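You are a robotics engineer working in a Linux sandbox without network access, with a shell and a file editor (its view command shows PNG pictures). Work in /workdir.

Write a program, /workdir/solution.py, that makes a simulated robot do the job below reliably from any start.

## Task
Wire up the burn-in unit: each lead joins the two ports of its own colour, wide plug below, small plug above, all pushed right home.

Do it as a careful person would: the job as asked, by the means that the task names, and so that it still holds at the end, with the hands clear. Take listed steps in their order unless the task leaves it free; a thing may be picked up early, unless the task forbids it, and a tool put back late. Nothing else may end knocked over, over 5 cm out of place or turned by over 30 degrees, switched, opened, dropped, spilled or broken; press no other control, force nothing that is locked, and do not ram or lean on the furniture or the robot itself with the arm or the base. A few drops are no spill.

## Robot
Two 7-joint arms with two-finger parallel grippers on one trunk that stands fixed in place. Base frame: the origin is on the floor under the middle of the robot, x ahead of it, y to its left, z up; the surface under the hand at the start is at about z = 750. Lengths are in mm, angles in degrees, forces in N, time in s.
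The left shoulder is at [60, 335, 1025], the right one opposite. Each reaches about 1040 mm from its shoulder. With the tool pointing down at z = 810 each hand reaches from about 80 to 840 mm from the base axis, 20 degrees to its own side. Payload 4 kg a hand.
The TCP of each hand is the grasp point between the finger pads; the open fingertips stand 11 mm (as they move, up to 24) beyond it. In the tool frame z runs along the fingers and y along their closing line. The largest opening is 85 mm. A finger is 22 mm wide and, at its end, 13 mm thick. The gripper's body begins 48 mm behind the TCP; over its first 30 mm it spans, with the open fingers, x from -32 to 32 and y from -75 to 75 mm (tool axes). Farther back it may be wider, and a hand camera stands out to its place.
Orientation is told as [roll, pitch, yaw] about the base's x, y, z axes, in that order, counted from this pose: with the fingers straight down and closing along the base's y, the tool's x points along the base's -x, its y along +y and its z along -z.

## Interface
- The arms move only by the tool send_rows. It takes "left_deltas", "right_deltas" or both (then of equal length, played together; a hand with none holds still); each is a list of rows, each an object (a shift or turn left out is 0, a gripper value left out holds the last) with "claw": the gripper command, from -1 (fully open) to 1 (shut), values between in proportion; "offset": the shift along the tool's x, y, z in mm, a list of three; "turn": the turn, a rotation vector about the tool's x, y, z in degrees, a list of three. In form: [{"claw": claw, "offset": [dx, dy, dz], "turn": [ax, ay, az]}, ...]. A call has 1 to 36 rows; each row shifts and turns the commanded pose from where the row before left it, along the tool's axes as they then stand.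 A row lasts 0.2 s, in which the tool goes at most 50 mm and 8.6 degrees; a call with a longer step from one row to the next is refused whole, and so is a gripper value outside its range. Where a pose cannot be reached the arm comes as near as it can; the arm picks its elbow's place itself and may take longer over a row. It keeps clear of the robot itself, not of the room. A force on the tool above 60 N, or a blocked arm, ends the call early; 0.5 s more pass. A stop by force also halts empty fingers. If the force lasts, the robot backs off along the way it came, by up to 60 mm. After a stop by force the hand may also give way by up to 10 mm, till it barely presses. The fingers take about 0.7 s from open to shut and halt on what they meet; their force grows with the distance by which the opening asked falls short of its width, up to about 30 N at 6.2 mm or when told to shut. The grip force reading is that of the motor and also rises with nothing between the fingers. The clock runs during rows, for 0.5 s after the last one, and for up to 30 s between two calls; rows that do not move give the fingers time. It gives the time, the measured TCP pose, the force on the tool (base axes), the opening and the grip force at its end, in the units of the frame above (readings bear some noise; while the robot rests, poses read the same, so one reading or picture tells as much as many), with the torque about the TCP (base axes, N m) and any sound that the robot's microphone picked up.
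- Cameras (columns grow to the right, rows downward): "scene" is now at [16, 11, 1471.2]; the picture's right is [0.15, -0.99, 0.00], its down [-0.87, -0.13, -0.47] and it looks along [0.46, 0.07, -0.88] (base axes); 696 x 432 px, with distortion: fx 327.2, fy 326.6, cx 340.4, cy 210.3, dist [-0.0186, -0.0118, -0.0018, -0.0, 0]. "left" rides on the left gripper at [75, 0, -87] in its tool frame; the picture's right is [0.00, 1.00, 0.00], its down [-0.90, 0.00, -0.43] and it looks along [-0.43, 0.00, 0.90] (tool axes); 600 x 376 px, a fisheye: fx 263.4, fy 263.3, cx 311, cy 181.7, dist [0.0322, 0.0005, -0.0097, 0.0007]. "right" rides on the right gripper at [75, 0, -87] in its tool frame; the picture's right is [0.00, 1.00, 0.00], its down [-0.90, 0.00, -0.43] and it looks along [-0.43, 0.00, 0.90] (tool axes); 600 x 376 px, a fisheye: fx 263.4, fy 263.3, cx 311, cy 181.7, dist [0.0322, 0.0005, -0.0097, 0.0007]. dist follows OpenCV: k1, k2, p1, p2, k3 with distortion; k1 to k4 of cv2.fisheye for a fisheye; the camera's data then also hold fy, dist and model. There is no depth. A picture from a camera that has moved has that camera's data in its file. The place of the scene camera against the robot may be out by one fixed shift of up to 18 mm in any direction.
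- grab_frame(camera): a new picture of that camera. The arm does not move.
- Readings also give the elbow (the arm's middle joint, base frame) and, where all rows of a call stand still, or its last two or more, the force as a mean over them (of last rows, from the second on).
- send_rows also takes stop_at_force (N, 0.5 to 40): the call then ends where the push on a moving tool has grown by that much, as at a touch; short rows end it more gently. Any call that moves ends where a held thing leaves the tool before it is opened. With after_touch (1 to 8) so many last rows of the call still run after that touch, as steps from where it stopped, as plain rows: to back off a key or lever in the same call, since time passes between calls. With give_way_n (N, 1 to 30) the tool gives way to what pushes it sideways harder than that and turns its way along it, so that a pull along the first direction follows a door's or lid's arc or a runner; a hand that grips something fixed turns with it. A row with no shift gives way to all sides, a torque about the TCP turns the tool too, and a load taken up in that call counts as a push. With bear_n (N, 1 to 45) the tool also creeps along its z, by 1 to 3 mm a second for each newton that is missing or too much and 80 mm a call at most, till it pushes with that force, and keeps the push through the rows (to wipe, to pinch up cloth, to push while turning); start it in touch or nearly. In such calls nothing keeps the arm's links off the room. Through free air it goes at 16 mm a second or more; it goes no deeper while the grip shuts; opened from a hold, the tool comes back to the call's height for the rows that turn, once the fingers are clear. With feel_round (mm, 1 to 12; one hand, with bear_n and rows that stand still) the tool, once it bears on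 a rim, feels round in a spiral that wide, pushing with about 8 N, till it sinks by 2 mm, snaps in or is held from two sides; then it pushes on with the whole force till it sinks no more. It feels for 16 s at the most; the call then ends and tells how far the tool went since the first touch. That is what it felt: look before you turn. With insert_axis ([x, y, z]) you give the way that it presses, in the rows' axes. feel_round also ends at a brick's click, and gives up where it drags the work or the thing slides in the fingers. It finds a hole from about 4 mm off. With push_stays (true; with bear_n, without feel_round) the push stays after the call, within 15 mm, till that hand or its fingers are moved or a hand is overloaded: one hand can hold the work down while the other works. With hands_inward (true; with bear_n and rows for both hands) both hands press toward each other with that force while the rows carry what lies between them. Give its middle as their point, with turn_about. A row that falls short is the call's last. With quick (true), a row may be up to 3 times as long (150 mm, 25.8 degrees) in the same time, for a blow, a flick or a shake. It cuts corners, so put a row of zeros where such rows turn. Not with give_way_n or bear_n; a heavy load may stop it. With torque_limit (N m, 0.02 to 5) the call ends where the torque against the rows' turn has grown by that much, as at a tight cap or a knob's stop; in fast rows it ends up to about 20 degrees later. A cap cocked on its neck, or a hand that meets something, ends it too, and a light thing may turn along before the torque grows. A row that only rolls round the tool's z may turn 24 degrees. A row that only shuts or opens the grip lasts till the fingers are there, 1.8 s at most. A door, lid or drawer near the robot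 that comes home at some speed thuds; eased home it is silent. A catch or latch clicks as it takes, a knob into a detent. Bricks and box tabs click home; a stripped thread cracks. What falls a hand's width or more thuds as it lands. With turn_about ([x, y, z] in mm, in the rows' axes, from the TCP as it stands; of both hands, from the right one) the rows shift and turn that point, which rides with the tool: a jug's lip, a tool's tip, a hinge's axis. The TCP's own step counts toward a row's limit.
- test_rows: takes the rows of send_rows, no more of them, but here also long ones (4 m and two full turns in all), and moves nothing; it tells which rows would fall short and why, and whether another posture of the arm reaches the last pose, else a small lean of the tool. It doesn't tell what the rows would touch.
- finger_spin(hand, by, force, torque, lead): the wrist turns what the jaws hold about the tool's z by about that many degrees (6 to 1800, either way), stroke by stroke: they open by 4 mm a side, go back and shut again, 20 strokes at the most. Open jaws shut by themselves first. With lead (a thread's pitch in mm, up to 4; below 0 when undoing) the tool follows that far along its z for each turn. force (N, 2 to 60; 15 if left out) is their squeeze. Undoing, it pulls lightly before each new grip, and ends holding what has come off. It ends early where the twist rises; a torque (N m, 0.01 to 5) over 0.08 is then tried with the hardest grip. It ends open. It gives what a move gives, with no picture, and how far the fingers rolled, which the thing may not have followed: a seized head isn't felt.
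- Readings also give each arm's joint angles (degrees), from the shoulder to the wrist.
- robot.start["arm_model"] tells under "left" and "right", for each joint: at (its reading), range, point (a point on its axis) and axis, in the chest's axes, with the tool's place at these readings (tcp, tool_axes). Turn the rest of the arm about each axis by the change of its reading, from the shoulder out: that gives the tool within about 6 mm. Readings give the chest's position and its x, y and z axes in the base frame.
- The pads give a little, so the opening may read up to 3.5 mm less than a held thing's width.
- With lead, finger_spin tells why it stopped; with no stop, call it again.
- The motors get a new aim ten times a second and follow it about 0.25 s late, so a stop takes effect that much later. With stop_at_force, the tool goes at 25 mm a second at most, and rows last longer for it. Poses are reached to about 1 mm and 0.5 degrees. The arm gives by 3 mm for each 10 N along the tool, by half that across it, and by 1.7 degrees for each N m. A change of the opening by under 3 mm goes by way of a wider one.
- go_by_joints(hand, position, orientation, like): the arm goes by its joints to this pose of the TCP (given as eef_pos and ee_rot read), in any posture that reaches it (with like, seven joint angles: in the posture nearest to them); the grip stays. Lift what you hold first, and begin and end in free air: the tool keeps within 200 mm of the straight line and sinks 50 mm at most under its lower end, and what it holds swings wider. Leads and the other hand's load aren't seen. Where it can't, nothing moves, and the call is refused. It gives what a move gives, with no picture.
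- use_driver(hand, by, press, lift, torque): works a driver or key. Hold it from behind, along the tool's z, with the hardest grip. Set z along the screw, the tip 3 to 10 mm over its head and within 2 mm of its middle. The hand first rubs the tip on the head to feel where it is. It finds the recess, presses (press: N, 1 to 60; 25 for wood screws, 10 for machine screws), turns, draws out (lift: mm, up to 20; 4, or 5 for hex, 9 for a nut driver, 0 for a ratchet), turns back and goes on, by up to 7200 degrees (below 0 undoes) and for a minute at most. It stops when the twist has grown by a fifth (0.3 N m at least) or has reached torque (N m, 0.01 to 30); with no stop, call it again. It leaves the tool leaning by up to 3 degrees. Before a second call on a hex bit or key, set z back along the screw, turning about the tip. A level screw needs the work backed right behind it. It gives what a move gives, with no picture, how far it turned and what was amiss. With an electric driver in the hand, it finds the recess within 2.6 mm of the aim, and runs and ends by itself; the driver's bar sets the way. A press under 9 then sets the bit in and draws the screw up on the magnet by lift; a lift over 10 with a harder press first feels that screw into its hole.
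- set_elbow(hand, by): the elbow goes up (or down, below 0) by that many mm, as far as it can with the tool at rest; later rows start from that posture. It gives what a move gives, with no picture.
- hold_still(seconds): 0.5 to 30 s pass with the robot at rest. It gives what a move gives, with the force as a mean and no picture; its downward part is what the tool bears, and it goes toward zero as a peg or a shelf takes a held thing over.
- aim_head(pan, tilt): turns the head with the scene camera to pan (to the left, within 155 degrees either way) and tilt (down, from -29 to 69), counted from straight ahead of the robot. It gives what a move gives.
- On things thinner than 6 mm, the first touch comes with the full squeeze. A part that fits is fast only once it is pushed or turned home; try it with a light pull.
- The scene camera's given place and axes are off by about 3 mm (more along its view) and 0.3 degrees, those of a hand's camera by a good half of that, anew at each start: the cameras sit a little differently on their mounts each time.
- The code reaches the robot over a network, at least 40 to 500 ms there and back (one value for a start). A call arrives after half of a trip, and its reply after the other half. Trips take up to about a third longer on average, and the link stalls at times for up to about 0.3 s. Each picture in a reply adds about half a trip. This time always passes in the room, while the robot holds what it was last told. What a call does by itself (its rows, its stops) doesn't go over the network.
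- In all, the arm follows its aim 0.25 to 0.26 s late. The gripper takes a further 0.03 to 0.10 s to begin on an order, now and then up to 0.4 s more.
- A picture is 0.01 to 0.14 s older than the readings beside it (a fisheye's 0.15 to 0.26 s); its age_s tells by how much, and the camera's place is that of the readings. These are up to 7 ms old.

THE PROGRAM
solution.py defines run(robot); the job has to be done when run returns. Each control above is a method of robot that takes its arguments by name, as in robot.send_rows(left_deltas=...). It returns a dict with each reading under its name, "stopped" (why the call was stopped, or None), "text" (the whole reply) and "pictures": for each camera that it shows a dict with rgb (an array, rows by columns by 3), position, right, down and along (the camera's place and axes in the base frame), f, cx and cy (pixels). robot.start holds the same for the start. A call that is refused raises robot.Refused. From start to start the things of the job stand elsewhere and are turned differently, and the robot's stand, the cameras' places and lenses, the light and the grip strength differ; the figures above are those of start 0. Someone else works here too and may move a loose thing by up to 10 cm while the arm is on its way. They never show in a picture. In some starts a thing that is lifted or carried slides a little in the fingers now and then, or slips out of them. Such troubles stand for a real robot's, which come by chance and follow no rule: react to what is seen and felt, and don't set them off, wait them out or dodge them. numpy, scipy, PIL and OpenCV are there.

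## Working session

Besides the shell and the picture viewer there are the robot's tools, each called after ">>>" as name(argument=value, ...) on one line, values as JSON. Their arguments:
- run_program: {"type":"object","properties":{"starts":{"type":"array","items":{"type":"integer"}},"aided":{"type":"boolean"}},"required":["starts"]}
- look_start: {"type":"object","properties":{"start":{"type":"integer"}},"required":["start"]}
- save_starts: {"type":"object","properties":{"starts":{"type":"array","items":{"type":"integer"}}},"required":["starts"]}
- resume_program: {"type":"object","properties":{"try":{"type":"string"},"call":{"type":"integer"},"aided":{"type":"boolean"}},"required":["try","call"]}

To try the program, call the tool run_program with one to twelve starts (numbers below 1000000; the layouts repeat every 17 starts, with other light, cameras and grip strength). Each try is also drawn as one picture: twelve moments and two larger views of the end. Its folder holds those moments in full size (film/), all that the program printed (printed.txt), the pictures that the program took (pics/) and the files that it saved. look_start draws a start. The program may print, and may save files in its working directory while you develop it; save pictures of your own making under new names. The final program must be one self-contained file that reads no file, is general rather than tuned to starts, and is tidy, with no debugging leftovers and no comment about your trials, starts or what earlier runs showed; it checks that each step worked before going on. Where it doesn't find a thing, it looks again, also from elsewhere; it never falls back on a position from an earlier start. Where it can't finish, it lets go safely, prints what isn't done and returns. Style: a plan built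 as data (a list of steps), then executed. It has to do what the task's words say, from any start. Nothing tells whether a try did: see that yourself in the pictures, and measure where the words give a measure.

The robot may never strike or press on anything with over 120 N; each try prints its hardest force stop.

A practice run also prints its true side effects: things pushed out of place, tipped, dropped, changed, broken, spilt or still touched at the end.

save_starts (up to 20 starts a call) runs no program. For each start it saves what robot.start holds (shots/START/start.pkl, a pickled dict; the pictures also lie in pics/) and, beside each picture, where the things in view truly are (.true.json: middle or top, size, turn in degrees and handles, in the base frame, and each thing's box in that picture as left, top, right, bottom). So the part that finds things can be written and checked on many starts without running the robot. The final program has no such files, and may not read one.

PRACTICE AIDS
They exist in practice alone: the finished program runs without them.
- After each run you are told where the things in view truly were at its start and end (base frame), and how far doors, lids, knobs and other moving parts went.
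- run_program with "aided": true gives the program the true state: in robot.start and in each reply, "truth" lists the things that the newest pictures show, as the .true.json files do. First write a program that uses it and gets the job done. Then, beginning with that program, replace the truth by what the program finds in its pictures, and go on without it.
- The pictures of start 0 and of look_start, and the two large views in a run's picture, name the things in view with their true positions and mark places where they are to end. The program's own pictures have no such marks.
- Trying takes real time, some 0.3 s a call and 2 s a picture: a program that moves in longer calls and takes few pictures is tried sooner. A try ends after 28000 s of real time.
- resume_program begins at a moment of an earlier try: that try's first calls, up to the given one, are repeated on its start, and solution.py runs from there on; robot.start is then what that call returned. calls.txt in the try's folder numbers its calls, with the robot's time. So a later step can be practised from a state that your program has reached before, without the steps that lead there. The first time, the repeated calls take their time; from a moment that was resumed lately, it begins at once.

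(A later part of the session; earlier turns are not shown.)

```bash
cd /workdir; cat dev/p6_job.py
```

```text
# ---------------------------------------------------------------- the job

ATTEMPTS, SECOND_PLUG_ATTEMPTS, DRAGS, ROUNDS = 9, 3, 3, 3
LOOK_HEIGHT, CARRY_HEIGHT, HANG_HEIGHT = 135.0, 120.0, 410.0
CLOSE_VIEWS = ((45.0, 38.0, LOOK_HEIGHT), (45.0, -38.0, LOOK_HEIGHT), (-15.0, 0.0, LOOK_HEIGHT))
WIDE_VIEWS = ((80.0, 38.0, 185.0), (80.0, -38.0, 185.0), (20.0, 0.0, 185.0))
LOOPS_X, WAITING_X = -140.0, -168.0  # how far out the plugged leads hang, and where the others wait
BRINK_X = -250.0  # a lead with its plugs farther out may slide off the bench
LANES = np.linspace(-305.0, 325.0, 8)
STATIONS = (-335.0, -205.0, -75.0, 55.0, 185.0, 315.0)
CHECK_STATIONS = (-210.0, -70.0, 70.0, 210.0)
RELEASE_HEIGHT = TIP_BEYOND_TCP + 2.5
SKIM = 12.0  # fingers raised by this much clear what lies on the table
TOUCH, SNAG, PULL, PUSH = 6.0, 5.0, 25.0, 22.0


def other_kind(kind):
    return next(other for other in BODY if other != kind)


@dataclass
class Sighting:
    """A plug as a hand has seen it, with what lies around it and the run of its cable."""
    plug: Plug
    chart: Chart
    cable: np.ndarray

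    def grips(self):
        return body_grips(self.chart, self.plug, self.cable) + cable_grips(self.chart, self.plug, self.cable)


@dataclass
class Move:
    """A hand, its grip on a lead, and the poses that it then takes the lead through."""
    cost: float
    hand: Hand
    grip: Grip
    route: list
    spot: np.ndarray = None  # where this leaves a plug lying
    plugs_in: bool = False  # whether the plug then goes on to its port


class Job:
    """What is known of the scene, and the steps that the plan is made of."""

    def __init__(self, robot):
        self.robot = robot
        self.hands = [Hand(robot, "left"), Hand(robot, "right")]
        self.unit = None
        self.views = {}  # the view from each station, as long as nothing has been moved
        self.whereabouts = {}  # about where along the unit each lead's loose plugs lie
        self.row = []  # the colours of the leads from right to left
        self.drags = Counter()
        self.tried = {colour: [] for colour in NAMES}  # where a lead has been gripped and laid
        self.seated = set()
        self.checked = set()

    def hand_over(self, point, hand=None):
        """Bring a hand high over the point, and the other away: the one on that side, unless another is named."""
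        hand = hand or self.hands[int(point[1] < 0)]
        for other in self.hands:
            if other is not hand:
                other.park()
        if hand.parked or np.linalg.norm((hand.position - point)[:2]) > 330.0 or abs(tool_yaw(hand.axes)) > 60.0:
            hand.travel(at_height(point, 230.0), self.unit.yaw)
        return hand

    def look(self, hand, place, offsets):
        """Views from these offsets of a place in the unit's frame."""
        return [hand.look_from(self.unit.point([place[0] + dx, place[1] + dy, z]), tool_pose(self.unit.yaw))
                for dx, dy, z in offsets]

    def home(self, colour, kind):
        """The plug as it sits when it is right home."""
        centre = self.unit.port(colour, kind) - (BODY[kind][0] / 2 - 1.0) * self.unit.inward
        return Plug(colour, kind, centre, turn(self.unit.yaw))

    def loose(self, colour):
        return [kind for kind in BODY if (colour, kind) not in self.seated]

    # -- getting to know the scene

    def spot_unit(self):
        for hand in self.hands:
            hand.park()
        for pan, tilt in ((0, 58), (0, 48), (15, 55), (-15, 55)):
            self.robot.aim_head(pan=pan, tilt=tilt)
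            self.robot.hold_still(seconds=0.5)
            self.unit = find_unit(View(self.robot.grab_frame(camera="scene")["pictures"]["scene"]))
            if self.unit is not None:
                return True
        return False

    def survey_unit(self):
        stations = [(-10, 160, 185, 0, -25), (-20, 190, 170, 50, -20), (-20, 110, 170, -50, -20),
                    (-45, 90, 105, 0, -25), (-45, 210, 105, 0, -25), (-70, 140, 110, 0, 0)]
        albums = [[], []]
        for back in (0.0, 25.0, -15.0):
            for hand, album in zip(self.hands, albums):
                self.hand_over(self.unit.point([-90.0, 170.0 * hand.side, 0.0]), hand)
                album[:0] = [hand.look_from(self.unit.point([x - back, y * hand.side, z]),
                                            tool_pose(self.unit.yaw + yaw * hand.side, pitch)).picture
                             for x, y, z, yaw, pitch in stations]
            rough = [find_unit(View(album[0]), self.unit) or self.unit for album in albums]
            fit = measure_unit(albums, Unit(np.mean([u.origin for u in rough], 0), np.mean([u.yaw for u in rough])))
            if fit is not None:
                self.unit, (self.hands[0].fix, self.hands[1].fix) = fit
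                self.unit.slots = read_port_colours([View(picture, hand.fix) for hand, album in zip(self.hands, albums)
                                                     for picture in album], self.unit)
                return True
        return False

    def view_from(self, station):
        if station not in self.views:
            hand = self.hand_over(self.unit.point([-135.0, station, 0.0]))
            self.views[station], = self.look(hand, (-135.0, station), [(0.0, 0.0, 225.0)])
        return self.views[station]

    def survey(self):
        """The views from all stations along the bench."""
        return [self.view_from(station) for station in (STATIONS if self.hands[0].parked else STATIONS[::-1])]

    @cached_property
    def floor(self):
        return Floor(self.survey(), self.unit)

    def forget_sights(self):
        self.views.clear()
        self.checked.clear()
        vars(self).pop("floor", None)

    def survey_leads(self):
        """Note where the leads lie, and in which order."""
        self.survey()
        tails = {}
        for colour in NAMES:
            plugs = [plug for station in STATIONS for plug in self.plugs_at(station, colour, 80.0)]
            plug = max(plugs, key=lambda plug: plug.score, default=self.home(colour, "wide"))
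            self.whereabouts[colour] = self.unit.local(plug.centre)[1]
            tails[colour] = self.unit.local(plug.point([-70.0, 0.0, 0.0]))[1]
        self.row = sorted(NAMES, key=tails.get)

    def order_leads(self):
        """From right to left, but such that few wide plugs have to go in under a cable from the port above."""
        slots, order = self.unit.slots, []
        while len(order) < len(NAMES):
            waiting = [colour for colour in NAMES if colour not in order]
            above = [colour for colour in waiting if order and slots[colour, "small"] == slots[order[-1], "wide"]]
            order.append(max(above or waiting, key=lambda colour: slots[colour, "wide"]))
        return order

    # -- finding a plug

    def spot(self, views, colour, xs, ys, heights):
        """Rough poses of loose plugs on the mat, leaving out the unit and the plugs that sit in it."""
        place = grid(np.arange(*xs, 2.0), np.arange(*ys, 2.0), [0.0])[:, :, 0]
        area, view = self.unit.point(place), views[-1]
        x, y, _ = np.moveaxis(place, -1, 0)
        allowed = ((x < -6.0) | (np.abs(y) > UNIT_HALF_WIDTH + 16.0)) & (y > AREA_Y[0] - 8.0) & (y < AREA_Y[1])
        mat = whole_mat(view.sample((view.classes == BARE) | ~view.open_sight, area, 1.0) > 0.5)
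        allowed &= cv2.erode(mat.astype(np.uint8), np.ones((5, 5))) > 0
        homes = [self.home(*key).centre for key in self.seated if key[0] == colour]
        for home in homes * (len(views) == 1):
            allowed &= np.linalg.norm(view.project(area + heights[0] * UP) - view.project(home), axis=2) > 12.0
        return [plug for plug in spot_plugs(views, colour, area, allowed, heights)
                if all(np.linalg.norm(plug.centre - home) > 15.0 for home in homes)]

    def plugs_at(self, station, colour, reach=130.0):
        """What looks like a plug of the colour from a station, best first."""
        return self.spot([self.view_from(station)], colour, (-300, 100), (station - reach, station + reach), [5])

    def guesses(self, colour, kind=None):
        """Where a loose plug of the colour may lie: the likely ones from station to station, then the others."""
        doubtful = []
        for station in sorted(STATIONS, key=lambda y: abs(y - self.whereabouts[colour])):
            plugs = self.plugs_at(station, colour)
            likely = [plug for plug in plugs if plug.score > max(0.45, 0.7 * plugs[0].score)]
            doubtful += plugs
            yield from sorted(likely, key=lambda plug: plug.kind != kind if kind else -plug.centre @ self.unit.inward)
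        yield from sorted(doubtful, key=lambda plug: -plug.score)[:8]

    def examine(self, hand, guess, offsets):
        """Three views of a place, and the plugs of the guess's colour that they show there."""
        x, y, _ = self.unit.local(guess.centre)
        middle = guess.point([-85.0, 0.0, 0.0]) if offsets is WIDE_VIEWS else guess.centre
        views = self.look(hand, self.unit.local(middle), offsets)
        guesses = self.spot(views, guess.colour, (x - 60, x + 60), (y - 70, y + 70), [5, 12, 20, 30, 42])
        plugs = []
        while guesses and len(plugs) < 3:
            first = guesses[0]
            same = [g for g in guesses if np.linalg.norm(g.centre - first.centre) < 16.0]
            guesses = [g for g in guesses if np.linalg.norm(g.centre - first.centre) >= 16.0]
            plugs.append(fit_plug([g for g in same if g.score > first.score - 0.25][:4], views))
        return views, [lay_flat(plug) for plug in plugs if plug is not None and plug.score > 0.4]

    def find_plug(self, colour, kind=None):
        """A close look at one plug of a lead or, with no kind named, a wider one at its foremost plug."""
        examined = []
        for guess in self.guesses(colour, kind):
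            if any(np.linalg.norm(guess.centre - point) < 35.0 for point in examined):
                continue
            examined.append(guess.centre)
            goal = self.unit.port(colour, kind) if kind else guess.centre
            hand = max(self.hands, key=lambda hand: (hand.spans(at_height(guess.centre, LOOK_HEIGHT)),
                                                     hand.spans(at_height(goal, LOOK_HEIGHT)),
                                                     hand.side * (guess.centre[1] + goal[1])))
            views, plugs = self.examine(self.hand_over(guess.centre, hand), guess, CLOSE_VIEWS if kind else WIDE_VIEWS)
            plugs = sorted((plug for plug in plugs if kind in (None, plug.kind)), key=lambda plug: -plug.score)
            if plugs:
                plug = plugs[0] if kind else max(plugs[:2], key=lambda plug: plug.centre @ self.unit.inward)
                self.whereabouts[colour] = self.unit.local(plug.centre)[1]
                chart = Chart(views, self.unit, plug.point([-40.0, 0.0, 0.0]), 150.0)
                return Sighting(plug, chart, chart.trace(plug, 70.0 if kind else 160.0))
        return None

    # -- planning a move

    def repeats(self, colour, point, within):
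        return sum(np.linalg.norm((point - earlier)[:2]) < within for earlier in self.tried[colour])

    def usable(self, colour, grips):
        """Of the grips that keep clear of the unit, the cheapest for each place on the lead and turn of the hand."""
        grips = grips + [grip.leaning(angle) for grip in grips for angle in (-24.0, 24.0)
                         if grip.landing is grip.position and not all(hand.spans(grip.position) for hand in self.hands)]
        for grip in grips:
            grip.cost += 0.5 * self.repeats(colour, grip.landing, 6.0) + 0.3 * (abs(tool_yaw(grip.axes)) > 100.0)
        ways = {}
        for grip in sorted(grips, key=lambda grip: grip.cost):
            way = grip.behind, tuple(np.round(grip.axes[:, 0], 1))
            if way not in ways and is_clear(grip, self.unit, self.seated):
                ways[way] = grip
        return list(ways.values())

    def best_lays(self, hand, colour, kind, anchor=None, near=None):
        """A few good ways to lay a lead out, so that its plug of this kind can be plugged in from where it rests."""
        spots, headings, costs = self.floor.lays(colour, anchor)
        port = at_height(self.home(colour, kind).centre, CARRY_HEIGHT + 21.0)
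        onward = [other.spans(spots + 21.0 * UP, margin=30.0) & other.spans(spots + LOOK_HEIGHT * UP, margin=25.0)
                  & other.spans(port) for other in self.hands]
        costs = costs + 1.5 * ~np.any(onward, 0)
        height = HANG_HEIGHT if near is None else 21.0
        costs += 0.2 * ~hand.spans(spots + height * UP)
        if near is not None:
            costs += (np.linalg.norm(spots - near.centre, axis=1) / 120.0) ** 2 + (wrap(headings + 180.0 - near.yaw) / 90.0) ** 2
        lays = []
        for i in np.argsort(costs):
            lay = Lay(spots[i], headings[i], costs[i] + 0.3 * self.repeats(colour, spots[i], 40.0))
            if (all(np.linalg.norm(lay.spot - other.spot) > 50.0 for other in lays)
                    and hand.spans(*hand.eased(lay.point(-10.0, height), TOOL_DOWN))):
                lays.append(lay)
            if len(lays) == 4:
                break
        return lays

    def plugging_route(self, plug):
        """The poses over and at the port, to see whether a hand gets there."""
        port = self.home(plug.colour, plug.kind).centre + 21.0 * UP
        return [(at_height(port, CARRY_HEIGHT + 21.0), tool_pose(self.unit.yaw)), (port, tool_pose(self.unit.yaw))]

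    def drag_moves(self, sighting, spot):
        """Ways to drag a lead over the table by its cable till the plug lies on the spot, pointing at the unit."""
        plug, moves = sighting.plug, []
        for grip in self.usable(plug.colour, sighting.grips()):
            swing = self.unit.yaw - heading(plug.point([40.0, 0.0, 0.0]) - grip.position)
            height = max(grip.position[2] - TABLE_Z, RELEASE_HEIGHT + SKIM)
            goal = at_height(spot + turn(swing) @ (grip.position - plug.centre), height), grip.facing(grip.forward + swing)
            cost = grip.cost + abs(grip.behind - 140.0) / 70.0 + 0.3 * (abs(tool_yaw(goal[1])) > 100.0)
            moves += [Move(cost, hand, grip, [(at_height(grip.position, height), grip.axes), hand.eased(*goal)], spot)
                      for hand in self.hands]
        return moves

    def lifting_moves(self, plug, grips):
        """Ways to lift a loose lead clear of the others and lay it out, to plug its wide plug in or to put it down."""
        moves = []
        for hand, plugging in product(self.hands, {False, plug.kind == "wide"}):
            lays = (self.best_lays(hand, plug.colour, "small", self.home(plug.colour, "wide").point([-20.0, 0.0, 0.0]))
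                    if plugging else self.best_lays(hand, plug.colour, "wide"))
            for grip, lay in product(grips, lays):
                if grip.for_plugging or not plugging:
                    axes = grip.facing(lay.heading)
< truncated lines 283-284 >
...ay.point(322.0, CARRY_HEIGHT + 21.0), axes)]
                    route += [] if plugging else [(lay.point(370.0, RELEASE_HEIGHT + SKIM), axes)]
                    cost = grip.cost + 0.7 * lay.cost + (0.0 if plugging else 1.7 + max(grip.behind, 0.0) / 150.0)
                    moves.append(Move(cost, hand, grip, [hand.eased(*pose) for pose in route], lay.spot, plugging))
        return moves

    def shifting_moves(self, plug, grips):
        """Ways to take the loose plug of a half plugged lead to a better spot nearby."""
        anchor, moves = self.home(plug.colour, other_kind(plug.kind)).point([-20.0, 0.0, 0.0]), []
        for hand in self.hands:
            for grip, lay in product(grips, self.best_lays(hand, plug.colour, plug.kind, anchor, plug)):
                axes, height = grip.facing(lay.heading + 180.0), grip.position[2] - TABLE_Z + 40.0
                route = [(at_height(grip.position, height), grip.axes), (lay.point(grip.behind, height), axes),
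                         (lay.point(grip.behind, RELEASE_HEIGHT + SKIM), axes)]
                cost = grip.cost + 0.7 * lay.cost + max(grip.behind, 0.0) / 100.0
                moves.append(Move(cost, hand, grip, [hand.eased(*pose) for pose in route], lay.spot))
        return moves

    def choose(self, plug, moves, most=np.inf):
        """The cheapest move that its hand can make; that hand is then over the plug."""
        tests = 0
        for move in sorted(moves, key=lambda move: move.cost + 0.15 * move.hand.parked):
            hand, grip = move.hand, move.grip
            poses = [(at_height(grip.landing, LOOK_HEIGHT), grip.axes), (grip.position, grip.axes), *move.route]
            poses += self.plugging_route(plug) * move.plugs_in
            if move.cost < most and tests < 25 and all(hand.spans(*pose) for pose in poses):
                tests += 1
                if self.hand_over(grip.landing, hand).can_reach(*poses):
                    return move
        return None

    # -- handling a lead

    def take_hold(self, plug, move):
        """Come down on the grip and shut the fingers; None, with the hand empty and clear, if it did not take."""
        hand, grip = move.hand, move.grip
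        self.tried[plug.colour].append(grip.landing)
        self.forget_sights()
        hover = grip.landing + SKIM * UP
        hand.move((at_height(hover, max(LOOK_HEIGHT, hover[2] - TABLE_Z + 40.0)), grip.axes), opening=grip.opening, rest=2)
        if self.seated:
            hand.move((hover, grip.axes), step=5.0, stop_at_force=TOUCH)
        else:
            hand.move((hover + 10.0 * UP, grip.axes), step=20.0)
        if not hand.stopped:
            hand.settle(hover, grip.axes)
            hand.move((grip.landing, grip.axes), step=3.0, stop_at_force=TOUCH)
        if np.linalg.norm(hand.position - grip.landing) < 3.5:
            hand.move((grip.position, grip.axes), step=4.0, stop_at_force=SNAG)
        if np.linalg.norm(hand.position - grip.position) < 3.5:
            hand.set_opening(0.0)
            if 0.5 < hand.width < BODY[plug.kind][1] + 5.0:
                return Hold(plug, grip, hand.position, hand.axes)
        self.let_go(hand, grip.opening)
        return None

    def carry(self, hand, *poses):
        """Move what the hand holds; once there are plugged leads, stop where it snags on one."""
        if self.seated:
            return hand.move(*poses, step=5.0, stop_at_force=SNAG)
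        return hand.move(*poses, step=12.0)

    def let_go(self, hand, opening):
        hand.set_opening(opening)
        hand.shift(-25.0 * hand.axes[:, 2], step=12.0)
        hand.rise(TABLE_Z + LOOK_HEIGHT, step=20.0)

    def put_down(self, hand, hold):
        """Lower what the hand holds till it is on the table or on something, and let go."""
        lean = np.linalg.norm(hand.aim[1][:2, 2])
        if hand.width > 0.4:
            hand.move((at_height(hand.aim[0], RELEASE_HEIGHT + 16.0 * lean), hand.aim[1]), step=4.0, stop_at_force=TOUCH)
        self.let_go(hand, hold.grip.opening)

    def put_back(self, hand, hold):
        """Take what the hand still holds back to where it lay, but not right before the unit."""
        x, y, _ = self.unit.local(hold.position)
        place = self.unit.point([min(x, -75.0), y, min(hand.position[2] - TABLE_Z, CARRY_HEIGHT)])
        if hand.width > 0.4:
            self.carry(hand, (place, hold.axes))
        self.put_down(hand, hold)

    def side_step(self, colour, kind):
        """The way round a cable that hangs from the port above."""
        slot = self.unit.slots[colour, kind]
        taken = [self.unit.slots[key] for key in self.seated if key[1] == "small"]
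        if kind == "small" or slot not in taken:
            return np.zeros(3)
        side = max((1, -1), key=lambda side: (slot - side not in taken, side * PORT_Y[slot]))
        return 35.0 * side * turn(self.unit.yaw)[:, 1]

    def push_home(self, hand, hold):
        """Carry the plug over the other leads to its port and push it in; else take it back out."""
        plug, inward = hold.plug, self.unit.inward
        axes = tool_pose(self.unit.yaw, hold.lean)
        mouth = self.unit.port(plug.colour, plug.kind) - axes @ hold.tip
        entry = mouth - 14.0 * inward + self.side_step(plug.colour, plug.kind)
        height = CARRY_HEIGHT + hold.tip[2]
        if not (hold.firm(hand.width) and self.carry(hand, (at_height(entry, height), axes))):
            return False
        hand.sounds = ""
        if hold.firm(hand.width) and self.carry(hand, (entry, axes), (mouth - 6.0 * inward, axes)):
            hand.settle(mouth - 6.0 * inward, axes)
            if hold.firm(hand.width):
                hand.move((mouth + 34.0 * inward, axes), step=2.0, stop_at_force=PUSH)
            if "snap" not in hand.sounds and hold.firm(hand.width):
                hand.send([{}, {}], bear_n=PUSH, feel_round=5.0, insert_axis=(inward @ hand.axes).tolist())
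            if "snap" in hand.sounds:
                return True
            hand.shift(-20.0 * inward, step=5.0)
        self.carry(hand, (at_height(hand.position, height), axes))
        return False

    def follow(self, hold, move):
        """Take the lead along the route, and at its end push the plug home or put the lead down."""
        hand, plug = move.hand, hold.plug
        drawn = hand.position - 10.0 * turn(hold.grip.forward)[:, 0] + 4.0 * UP, hand.axes
        if not self.carry(hand, drawn, *move.route):
            return self.put_back(hand, hold)
        if move.spot is not None:
            self.tried[plug.colour].append(move.spot)
            self.whereabouts[plug.colour] = self.unit.local(move.spot)[1]
        if not move.plugs_in:
            self.put_down(hand, hold)
        elif self.push_home(hand, hold):
            self.let_go(hand, BODY[plug.kind][1] + 10.0)
            self.seated.add((plug.colour, plug.kind))
        else:
            self.put_back(hand, hold)

    def make(self, plug, move):
        hold = self.take_hold(plug, move)
        if hold is not None:
            self.follow(hold, move)

    def plug_first(self, colour):
        """Lift a loose lead clear of the others and plug its wide plug in, or at least lay it out afresh."""
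        self.survey()
        choices = []
        for kind in BODY:
            sighting = self.find_plug(colour, kind)
            if sighting is not None:
                move = self.choose(sighting.plug, self.lifting_moves(sighting.plug, self.usable(colour, sighting.grips())))
                choices += [(sighting.plug, move)] * (move is not None)
            if choices and choices[0][1].cost < 2.0:
                break
        if choices:
            self.make(*min(choices, key=lambda choice: choice[1].cost))
        return bool(choices)

    def plug_second(self, colour, kind):
        """Plug in the other end of a half plugged lead, or at least take it to a better place."""
        sighting = self.find_plug(colour, kind)
        if sighting is None:
            return False
        plug, grips = sighting.plug, self.usable(colour, sighting.grips())
        direct = [Move(grip.cost, hand, grip, [(at_height(grip.position, CARRY_HEIGHT + 21.0), grip.axes)], plugs_in=True)
                  for grip in grips if grip.for_plugging for hand in self.hands]
        move = self.choose(plug, direct, 1.7)
        if move is None and abs(plug.roll) < 45.0:
            move = self.choose(plug, self.shifting_moves(plug, grips), 2.5)
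        if move is not None:
            self.make(plug, move)
        return move is not None

    def seated_grip(self, home, out=0.0):
        """The grip on a plug that sits in its port, standing out by so much."""
        position = home.point([-8.0 - out, 0.0, 0.0]) + (TIP_BEYOND_TCP - 4.0) * UP
        return Grip(position, position, tool_pose(self.unit.yaw), BODY[home.kind][1] + 14.0, 8.0, self.unit.yaw, 0.0, True)

    def grip_seated(self, hand, home, grip):
        self.forget_sights()
        position, axes = grip.position, grip.axes
        hand.move((at_height(position, 165.0), axes), opening=grip.opening, rest=2)
        if hand.move((position + SKIM * UP, axes), step=5.0, stop_at_force=TOUCH):
            hand.settle(position + SKIM * UP, axes)
            if hand.move((position, axes), step=3.0, stop_at_force=TOUCH):
                hand.set_opening(0.0)
                return Hold(home, grip, position, axes)
        self.let_go(hand, grip.opening)
        return None

    def unplug(self, colour, kind):
        """Pull out the one plug of a lead that is in, to draw the other from where it lies and lay it anew."""
        home = self.home(colour, kind)
        drawn = self.seated_grip(home, 30.0)
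        move = self.choose(home, self.lifting_moves(home, [drawn]))
        hold = move and self.grip_seated(move.hand, home, self.seated_grip(home))
        if not hold:
            return False
        self.seated.discard((colour, kind))
        move.hand.move((drawn.position, drawn.axes), step=3.0, stop_at_force=PULL)
        self.follow(hold, move)
        return True

    # -- the steps of the plan

    def room_to_drag(self, plug):
        """How far back a lead may be dragged before a neighbour that it takes along is at the brink."""
        y = self.unit.local(plug.point([-70.0, 0.0, 0.0]))[1]
        station = min(STATIONS, key=lambda station: abs(station - y))
        places = [self.unit.local(other.centre) for colour in NAMES if colour != plug.colour and self.loose(colour)
                  for other in self.plugs_at(station, colour, 190.0)[:3] if other.score > 0.5]
        return min((x - BRINK_X for x, other_y, _ in places if abs(other_y - y) < 100.0), default=np.inf)

    def draw_back(self, colour):
        """Drag a lead by its cable into its lane, out of the way of where the plugged leads will hang."""
        if len(self.loose(colour)) < 2 or self.drags[colour] >= DRAGS:
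            return
        lane, guess = LANES[self.row.index(colour)], next(self.guesses(colour), None)
        if guess is None:
            return
        x, y, _ = self.unit.local(guess.centre)
        if x < LOOPS_X and (self.drags[colour] or self.seated or abs(y - lane) < 35.0):
            return
        goal_x = max(WAITING_X, x - self.room_to_drag(guess))
        if goal_x > max(x - 25.0, WAITING_X):
            return
        self.drags[colour] += 1
        sighting = self.find_plug(colour)
        if sighting is not None:
            spot = self.unit.point([goal_x, lane + (20.0 if sighting.plug.kind == "wide" else -20.0), 0.0])
            move = self.choose(sighting.plug, self.drag_moves(sighting, spot))
            if move is not None:
                self.make(sighting.plug, move)

    def connect(self, colour):
        """Plug both ends of a lead in; where the second end will not come right, begin anew."""
        tries = 0
        for _ in range(ATTEMPTS):
            loose = self.loose(colour)
            if len(loose) == 1 and tries < SECOND_PLUG_ATTEMPTS and self.plug_second(colour, loose[0]):
                tries += 1
            elif len(loose) == 1 and self.unplug(colour, other_kind(loose[0])) or len(loose) == 2 and self.plug_first(colour):
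                tries = 0
            else:
                return

    def press_again(self, hand, home, out):
        """Take a plug that has worked loose in its port and push it home."""
        hold = self.grip_seated(hand, home, self.seated_grip(home, out))
        if hold:
            hand.shift((out + 12.0) * self.unit.inward, step=2.0, stop_at_force=PUSH)
            self.let_go(hand, hold.grip.opening)
        hand.rise(TABLE_Z + 165.0, step=20.0)

    def check_ports(self, station):
        """Look from above at the ports near a station: press home what stands out, and note what is missing."""
        keys = [key for key, slot in self.unit.slots.items() if abs(PORT_Y[slot] - station) < 70.0]
        if self.checked.issuperset(self.seated.intersection(keys)):
            return
        hand = self.hand_over(self.unit.point([-60.0, station, 0.0]))
        for last in (False, False, True):
            hand.rise(TABLE_Z + 160.0)
            views = self.look(hand, (65.0, station), [(0.0, -35.0, 160.0), (0.0, 35.0, 160.0)])
            seats = {key: measure_seat(views, self.home(*key)) for key in keys}
            seats = {key: seat for key, seat in seats.items() if seat is not None and seat[0] < 7.0}
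            self.seated = self.seated.difference(keys).union(seats)
            loose = [key for key, (out, aside) in seats.items() if out > 1.4 or abs(aside) > 2.0]
            self.checked.update(set(seats).difference(loose))
            if last or not loose:
                return
            for key in loose:
                self.press_again(hand, self.home(*key), max(seats[key][0], 0.0))


def build_plan(job):
    """The steps, each a method of the job with its arguments; a step with nothing left to do does nothing."""
    outside_in = job.row[:4] + job.row[:3:-1]
    order = job.order_leads()
    plan = [(job.draw_back, colour) for colour in outside_in]
    for i, colour in enumerate(order):
        plan += [(job.survey,)] + [(job.draw_back, later) for later in order[i + 1:]] + [(job.connect, colour)]
    checking = [(job.check_ports, station) for station in CHECK_STATIONS]
    return plan + checking + (ROUNDS - 1) * ([(job.connect, colour) for colour in order] + checking)


def run(robot):
    job = Job(robot)
    if not (job.spot_unit() and job.survey_unit()):
        print("Not done: the unit was not found, so no lead is plugged in.")
        return
    job.survey_leads()
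    for action, *arguments in build_plan(job):
        action(*arguments)
    for hand in job.hands:
        hand.park()
    missing = [f"{colour} {kind}" for colour in NAMES for kind in BODY if (colour, kind) not in job.checked]
    print("Not done: these plugs are not right home: " + ", ".join(missing) if missing else "All leads are plugged in.")
```

```bash
cd /workdir; sed -n 278,290p dev/p6_job.py; cat dev/p9_debug.py; cat dev/p5_hand.py
```

```text
            lays = (self.best_lays(hand, plug.colour, "small", self.home(plug.colour, "wide").point([-20.0, 0.0, 0.0]))
                    if plugging else self.best_lays(hand, plug.colour, "wide"))
            for grip, lay in product(grips, lays):
                if grip.for_plugging or not plugging:
                    axes = grip.facing(lay.heading)
                    route = [(at_height(grip.position, HANG_HEIGHT), grip.facing(grip.forward)),
                             (lay.point(-10.0, HANG_HEIGHT, 10.0), axes), (lay.point(322.0, CARRY_HEIGHT + 21.0), axes)]
                    route += [] if plugging else [(lay.point(370.0, RELEASE_HEIGHT + SKIM), axes)]
                    cost = grip.cost + 0.7 * lay.cost + (0.0 if plugging else 1.7 + max(grip.behind, 0.0) / 150.0)
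                    moves.append(Move(cost, hand, grip, [hand.eased(*pose) for pose in route], lay.spot, plugging))
        return moves

    def shifting_moves(self, plug, grips):


# ---- development logging (not part of the final program)
import time as _time, pickle as _pickle
_S = dict(clock=0.0, calls=0, n=0)
_M = None
def _f(v): return "(" + ",".join("%.1f" % x for x in np.ravel(v)) + ")"
def _i(v): return "(" + ",".join("%.0f" % x for x in np.ravel(v)) + ")"
def _log(*a):
    with open("log.txt", "a") as f: print("[%d %.0fs]" % (_S["calls"], _S["clock"]), *a, file=f)
def _wrap(cls, name, after):
    inner = getattr(cls, name)
    def outer(*a, **k):
        r = inner(*a, **k); after(r, *a, **k); return r
    setattr(cls, name, outer)
def _noted(r, self, reply, target=None):
    _S["clock"] = reply["clock"]; _S["reply"] = reply
    h = [l for l in reply["text"].splitlines() if l.startswith("heard")]
    _M.write("%d %.0f %s %s ypr %s miss %s F %s w %.1f %s %s\n" % (_S["calls"], _S["clock"], self.name[0], _f(self.position), _f(reply[self.name + "_ee_rot"][::-1]), _f(self.position - target[0]) if target else "-", _f(self.force), self.width, (reply["stopped"] or "")[:60], " ".join(h))); _M.flush()
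    st = reply["stopped"] or ""
    if (h and h != ["heard: snap"]) or (st and (np.linalg.norm(self.force) > 32 or "grown" not in st and not h)): _log("    !", self.name[0], h, st[st.find(":") + 1:][:60], _i(_S["job"].unit.local(self.position)) if "job" in _S else "", _i(self.force))
_wrap(Hand, "note", _noted)
def _pl(job, p): return "%s %s %s y%.0f p%.0f r%.0f" % (p.colour[:3], p.kind[0], _i(job.unit.local(p.centre)), p.yaw, p.pitch, p.roll) + (" sc%.2f" % p.score if p.score < 0.65 else "")
_wrap(Job, "survey_unit", lambda r, j: (_S.update(job=j), _log("unit", r, _f(j.unit.origin), "%.2f" % j.unit.yaw, "".join(c[0] for k in BODY for c in sorted(NAMES, key=lambda c: j.unit.slots.get((c, k), 0))))))
_wrap(Job, "order_leads", lambda r, j: _log("order", r, "row", j.row))
def _looked(r, j, hand, place, offsets):
    if len(offsets) < 3:
        for k, v in enumerate(r): _pickle.dump((v.picture, hand.fix, j.unit.origin, j.unit.yaw), open("%s%04d_%d.pkl" % ("ck" if len(offsets) == 2 else "sv", _S["calls"], k), "wb")); v.file = _S["calls"]
_wrap(Job, "look", _looked)
def _surveyed(r, j):
    t = " ".join(str(v.file) for v in r)
    if t != _S.get("t"): open("surveys.txt", "a").write("%.0f %s\n" % (_S["clock"], t))
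    _S["t"] = t
_wrap(Job, "survey", _surveyed)
def _examined(r, j, hand, guess, offsets):
    _S["n"] += 1
    _pickle.dump(dict(views=[(v.picture, hand.fix) for v in r[0]], colour=guess.colour, point=guess.centre, unit=(j.unit.origin, j.unit.yaw, j.unit.slots), seated=set(j.seated), plugs=[vars(p) for p in r[1]]), open("ex%02d.pkl" % _S["n"], "wb"))
    if not r[1]: _log("ex%d" % _S["n"], guess.colour, _i(j.unit.local(guess.centre)), "nothing")
_wrap(Job, "examine", _examined)
def _found(r, j, c, k=None):
    if r: r.plug.ex = _S["n"]
    else: _log("NOT FOUND", c, k)
_wrap(Job, "find_plug", _found)
def _tag(name):
    def tagged(r, *a):
        for m in r: m.what = name
    return tagged
for _n, _t in (("drag_moves", "drag"), ("lifting_moves", "LIFT"), ("shifting_moves", "SHIFT")): _wrap(Job, _n, _tag(_t))
def _mv(j, p, m):
    g = m.grip; w = getattr(m, "what", "plug"); w = "lay" if w == "LIFT" and m.plugs_in else w
    t = "%s %s b%.0f" % (m.hand.name[0], w, g.behind)
    sl = (g.landing - g.position) @ turn(p.yaw)[:, 0]
    t += (" sl%.0f" % sl if abs(sl) > 1 else "") + (" z%.0f" % (g.position[2] - 774) if g.position[2] > 776 else "") + " c%.1f" % g.cost
    if m.spot is not None and w != "drag": t += " >%s h%.0f C%.1f" % (_i(j.unit.local(m.spot)[:2]), wrap(tool_yaw(m.route[-1][1]) - tool_yaw(g.axes) + g.forward), m.cost)
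    return t
_wrap(Job, "choose", lambda r, j, p, ms, most=None: r is None and _log("ex%d" % _S["n"], _pl(j, p), "NO MOVE", len(ms), most or ""))
def _picked(r, j, p, m):
    _log("ex%d" % getattr(p, "ex", 0), _pl(j, p), "|", _mv(j, p, m), "ok" if r else "FAIL", "w%.1f" % _S.get("w", -1)); _S.pop("w", 0)
_wrap(Job, "take_hold", _picked)
_wrap(Job, "carry", lambda r, j, h, *p, **k: r or _log("    SNAG", _i(j.unit.local(h.position)), _i(h.force), "w%.1f" % h.width))
_wrap(Job, "unplug", lambda r, j, c, k: _log("    UNPLUG", c, k, "done" if (c, k) not in j.seated else "FAILED", "w%.1f" % _S.get("w", -1)))
_wrap(Hand, "set_opening", lambda r, h, o: o == 0 and _S.update(w=h.width))
def _sent(r, h, rows, target=None, **o):
    if "feel_round" in o or o.get("stop_at_force") == PUSH and "snap" not in h.sounds:
        _log("    push" if "stop_at_force" in o else "    FEEL", _f(h.position - (target[0] - 34 * np.array([1, 0, 0]))) if target else _f(h.position), h.sounds, "w %.1f" % h.width, _i(h.force), "" if h.stopped else "unstopped")
_wrap(Hand, "send", _sent)
_wrap(Job, "push_home", lambda r, j, h, p: r or _log("    PUSH FAILED w %.1f" % h.width))
_wrap(Job, "press_again", lambda r, j, h, p, o: _log("    PRESS AGAIN", p.colour, p.kind, o))
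_seat = measure_seat
def measure_seat(views, home):
    r = _seat(views, home); _S.setdefault("seats", []).append("%s-%s%s" % (home.colour[:3], home.kind[0], "NONE" if r is None else _f(r)))
    if len(_S["seats"]) == 4: _log("seats", *_S.pop("seats"))
    return r
_move = Hand.move
def _filmed(self, *poses, **k):
    """A head picture at the top of a lift."""
    high = [i for i, p in enumerate(poses) if p[0][2] > TABLE_Z + 380]
    if FILM and len(high) == 2 and len(poses) > high[1] + 1:
        if not _move(self, *poses[:high[1] + 1], **k): return False
        cv2.imwrite("hang%04d.png" % _S["calls"], self.robot.grab_frame(camera="scene")["pictures"]["scene"]["rgb"][..., ::-1])
        poses = poses[high[1] + 1:]
    return _move(self, *poses, **k)
Hand.move = _filmed
FILM = True
_run = run
class _Counting:
    def __init__(self, robot): self._r = robot
    def __getattr__(self, n):
        v = getattr(self._r, n)
        if n in ("start", "Refused"): return v
        def call(**k):
            _S["calls"] += 1
            if _S["clock"] > LIMIT: raise _Enough
            return v(**k)
        return call
def run(robot):
    global _M; _M = open('moves.txt', 'w')
    try: _run(_Counting(robot))
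    except _Enough: print("time limit; seated", len(_S["job"].seated))
class _Enough(Exception): pass
LIMIT = 1150


# ---------------------------------------------------------------- the hands

POSTURE = [-35.0, 42.0, -70.0, 105.0, -135.0, -65.0, -60.0]  # elbow out, the wrist free to turn either way
SHOULDER = np.array([60.0, 335.0, 1025.0])
WRIST_BEHIND_TCP = 310.0
SPAN = (242.0, 722.0)  # how near to its shoulder a wrist gets, and how far from it
TRAVEL_Z = TABLE_Z + 230.0
WIDE_OPEN = 85.0


class Hand:
    """One arm with its gripper and camera."""

    def __init__(self, robot, name):
        self.robot, self.name = robot, name
        self.side = 1.0 if name == "left" else -1.0
        self.shoulder = SHOULDER * [1.0, self.side, 1.0]
        self.fix = np.zeros(6)
        self.sounds = ""
        self.parked = False
        self.note(robot.start)

    def note(self, reply, target=None):
        """Take in a reply, and keep track of the pose that the arm is being told to hold."""
        self.stopped = reply["stopped"]
        self.position = np.array(reply[self.name + "_eef_pos"], float)
        self.axes = tool_pose(*reply[self.name + "_ee_rot"][::-1])
        self.width = reply[self.name + "_width"]
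        self.force = np.array(reply.get(self.name + "_mean force", reply[self.name + "_force"]), float)
        self.sounds += " ".join(line for line in reply["text"].splitlines() if line.startswith("heard"))
        self.aim = self.position, self.axes
        if target is not None and not self.stopped:
            miss = self.position - target[0]
            twist = Rotation.from_matrix(self.axes @ target[1].T).as_rotvec()
            if np.linalg.norm(self.force) > 3.5:
                self.aim = target
            elif np.linalg.norm(miss) < 8.0 and np.linalg.norm(twist) < 0.05:
                self.aim = target[0] + 0.5 * miss, Rotation.from_rotvec(0.5 * twist).as_matrix() @ target[1]

    def yaw_of(self, axes):
        """The tool's yaw, counted within the range that this wrist turns through."""
        return wrap(tool_yaw(axes) + 30.0 * self.side) - 30.0 * self.side

    def spans(self, position, axes=TOOL_DOWN, margin=0.0):
        """Whether the pose, or each of many positions, is at a distance that the arm can take up."""
        distance = np.linalg.norm(position - WRIST_BEHIND_TCP * axes[:, 2] - self.shoulder, axis=-1)
        return (distance > SPAN[0] + margin) & (distance < SPAN[1] - margin)

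    def eased(self, position, axes):
        """The pose, leaning to or from the shoulder just enough for the arm to span it."""
        hinge = turn(heading(position - self.shoulder))[:, 1]
        for lean in (0.0, 8.0, -8.0, 16.0, -16.0, 24.0, -24.0, 32.0, -32.0):
            leaning = Rotation.from_rotvec(lean * hinge, degrees=True).as_matrix() @ axes
            if self.spans(position, leaning):
                return position, leaning
        return position, axes

    def rows(self, poses, step, swing=8.0):
        """The rows that lead through the poses; the wrist never turns past pointing backward."""
        rows, (position, axes) = [], self.aim
        for to_position, to_axes in poses:
            shift = to_position - position
            twist = Rotation.from_matrix(axes.T @ to_axes).as_rotvec(degrees=True)
            if abs(self.yaw_of(to_axes) - self.yaw_of(axes)) > 180.0:
                twist *= 1.0 - 360.0 / np.linalg.norm(twist)
            count = int(np.ceil(max(1, np.linalg.norm(shift) / step, np.linalg.norm(twist) / swing)))
            for i in range(count):
                now = axes @ Rotation.from_rotvec(twist * i / count, degrees=True).as_matrix()
                rows.append({"offset": (shift @ now / count).tolist(), "turn": (twist / count).tolist()})
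            position, axes = to_position, to_axes
        return rows

    def send(self, rows, target=None, **options):
        for first in range(0, len(rows), 36):
            reply = self.robot.send_rows(**{self.name + "_deltas": rows[first:first + 36]}, **options)
            self.note(reply, target if first + 36 >= len(rows) else None)
            if self.stopped:
                return False
        return True

    def move(self, *poses, step=40.0, opening=None, rest=0, **options):
        """Go through the poses, each (position, axes); False if the move was stopped."""
        rows = self.rows(poses, step) + [{} for _ in range(rest)]
        if opening is not None:
            rows[0]["claw"] = 1.0 - opening / 42.5
        return self.send(rows, poses[-1], **options)

    def settle(self, position, axes):
        """Come to rest closely on a pose that the hand has about reached."""
        for _ in range(3):
            if np.linalg.norm(self.position - position) < 0.9:
                break
            self.move((position, axes))

    def shift(self, offset, **options):
        return self.move((self.aim[0] + offset, self.aim[1]), **options)

    def rise(self, z, **options):
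        return self.aim[0][2] >= z or self.shift((z - self.aim[0][2]) * UP, **options)

    def can_reach(self, *poses):
        rows = self.rows(poses, 1000.0, 90.0)
        return "every row is in reach" in self.robot.test_rows(**{self.name + "_deltas": rows})["text"]

    def travel(self, position, yaw=0.0):
        """Go high over the table to the position, in a posture with the elbow out."""
        self.rise(TRAVEL_Z - 20.0)
        self.parked = False
        try:
            self.note(self.robot.go_by_joints(hand=self.name, position=[float(v) for v in position],
                                              orientation=[0.0, 0.0, float(yaw)], like=POSTURE))
        except self.robot.Refused:
            self.move((position, tool_pose(yaw)))

    def park(self):
        if not self.parked:
            self.travel(np.array([340.0, 490.0 * self.side, TRAVEL_Z + 60.0]))
            self.parked = True

    def set_opening(self, opening):
        self.send([{"claw": 1.0 - opening / 42.5}], self.aim)

    def look(self):
        return View(self.robot.grab_frame(camera=self.name)["pictures"][self.name], self.fix)

    def look_from(self, position, axes):
        self.move((position, axes), opening=WIDE_OPEN, rest=2)
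        return self.look()
```

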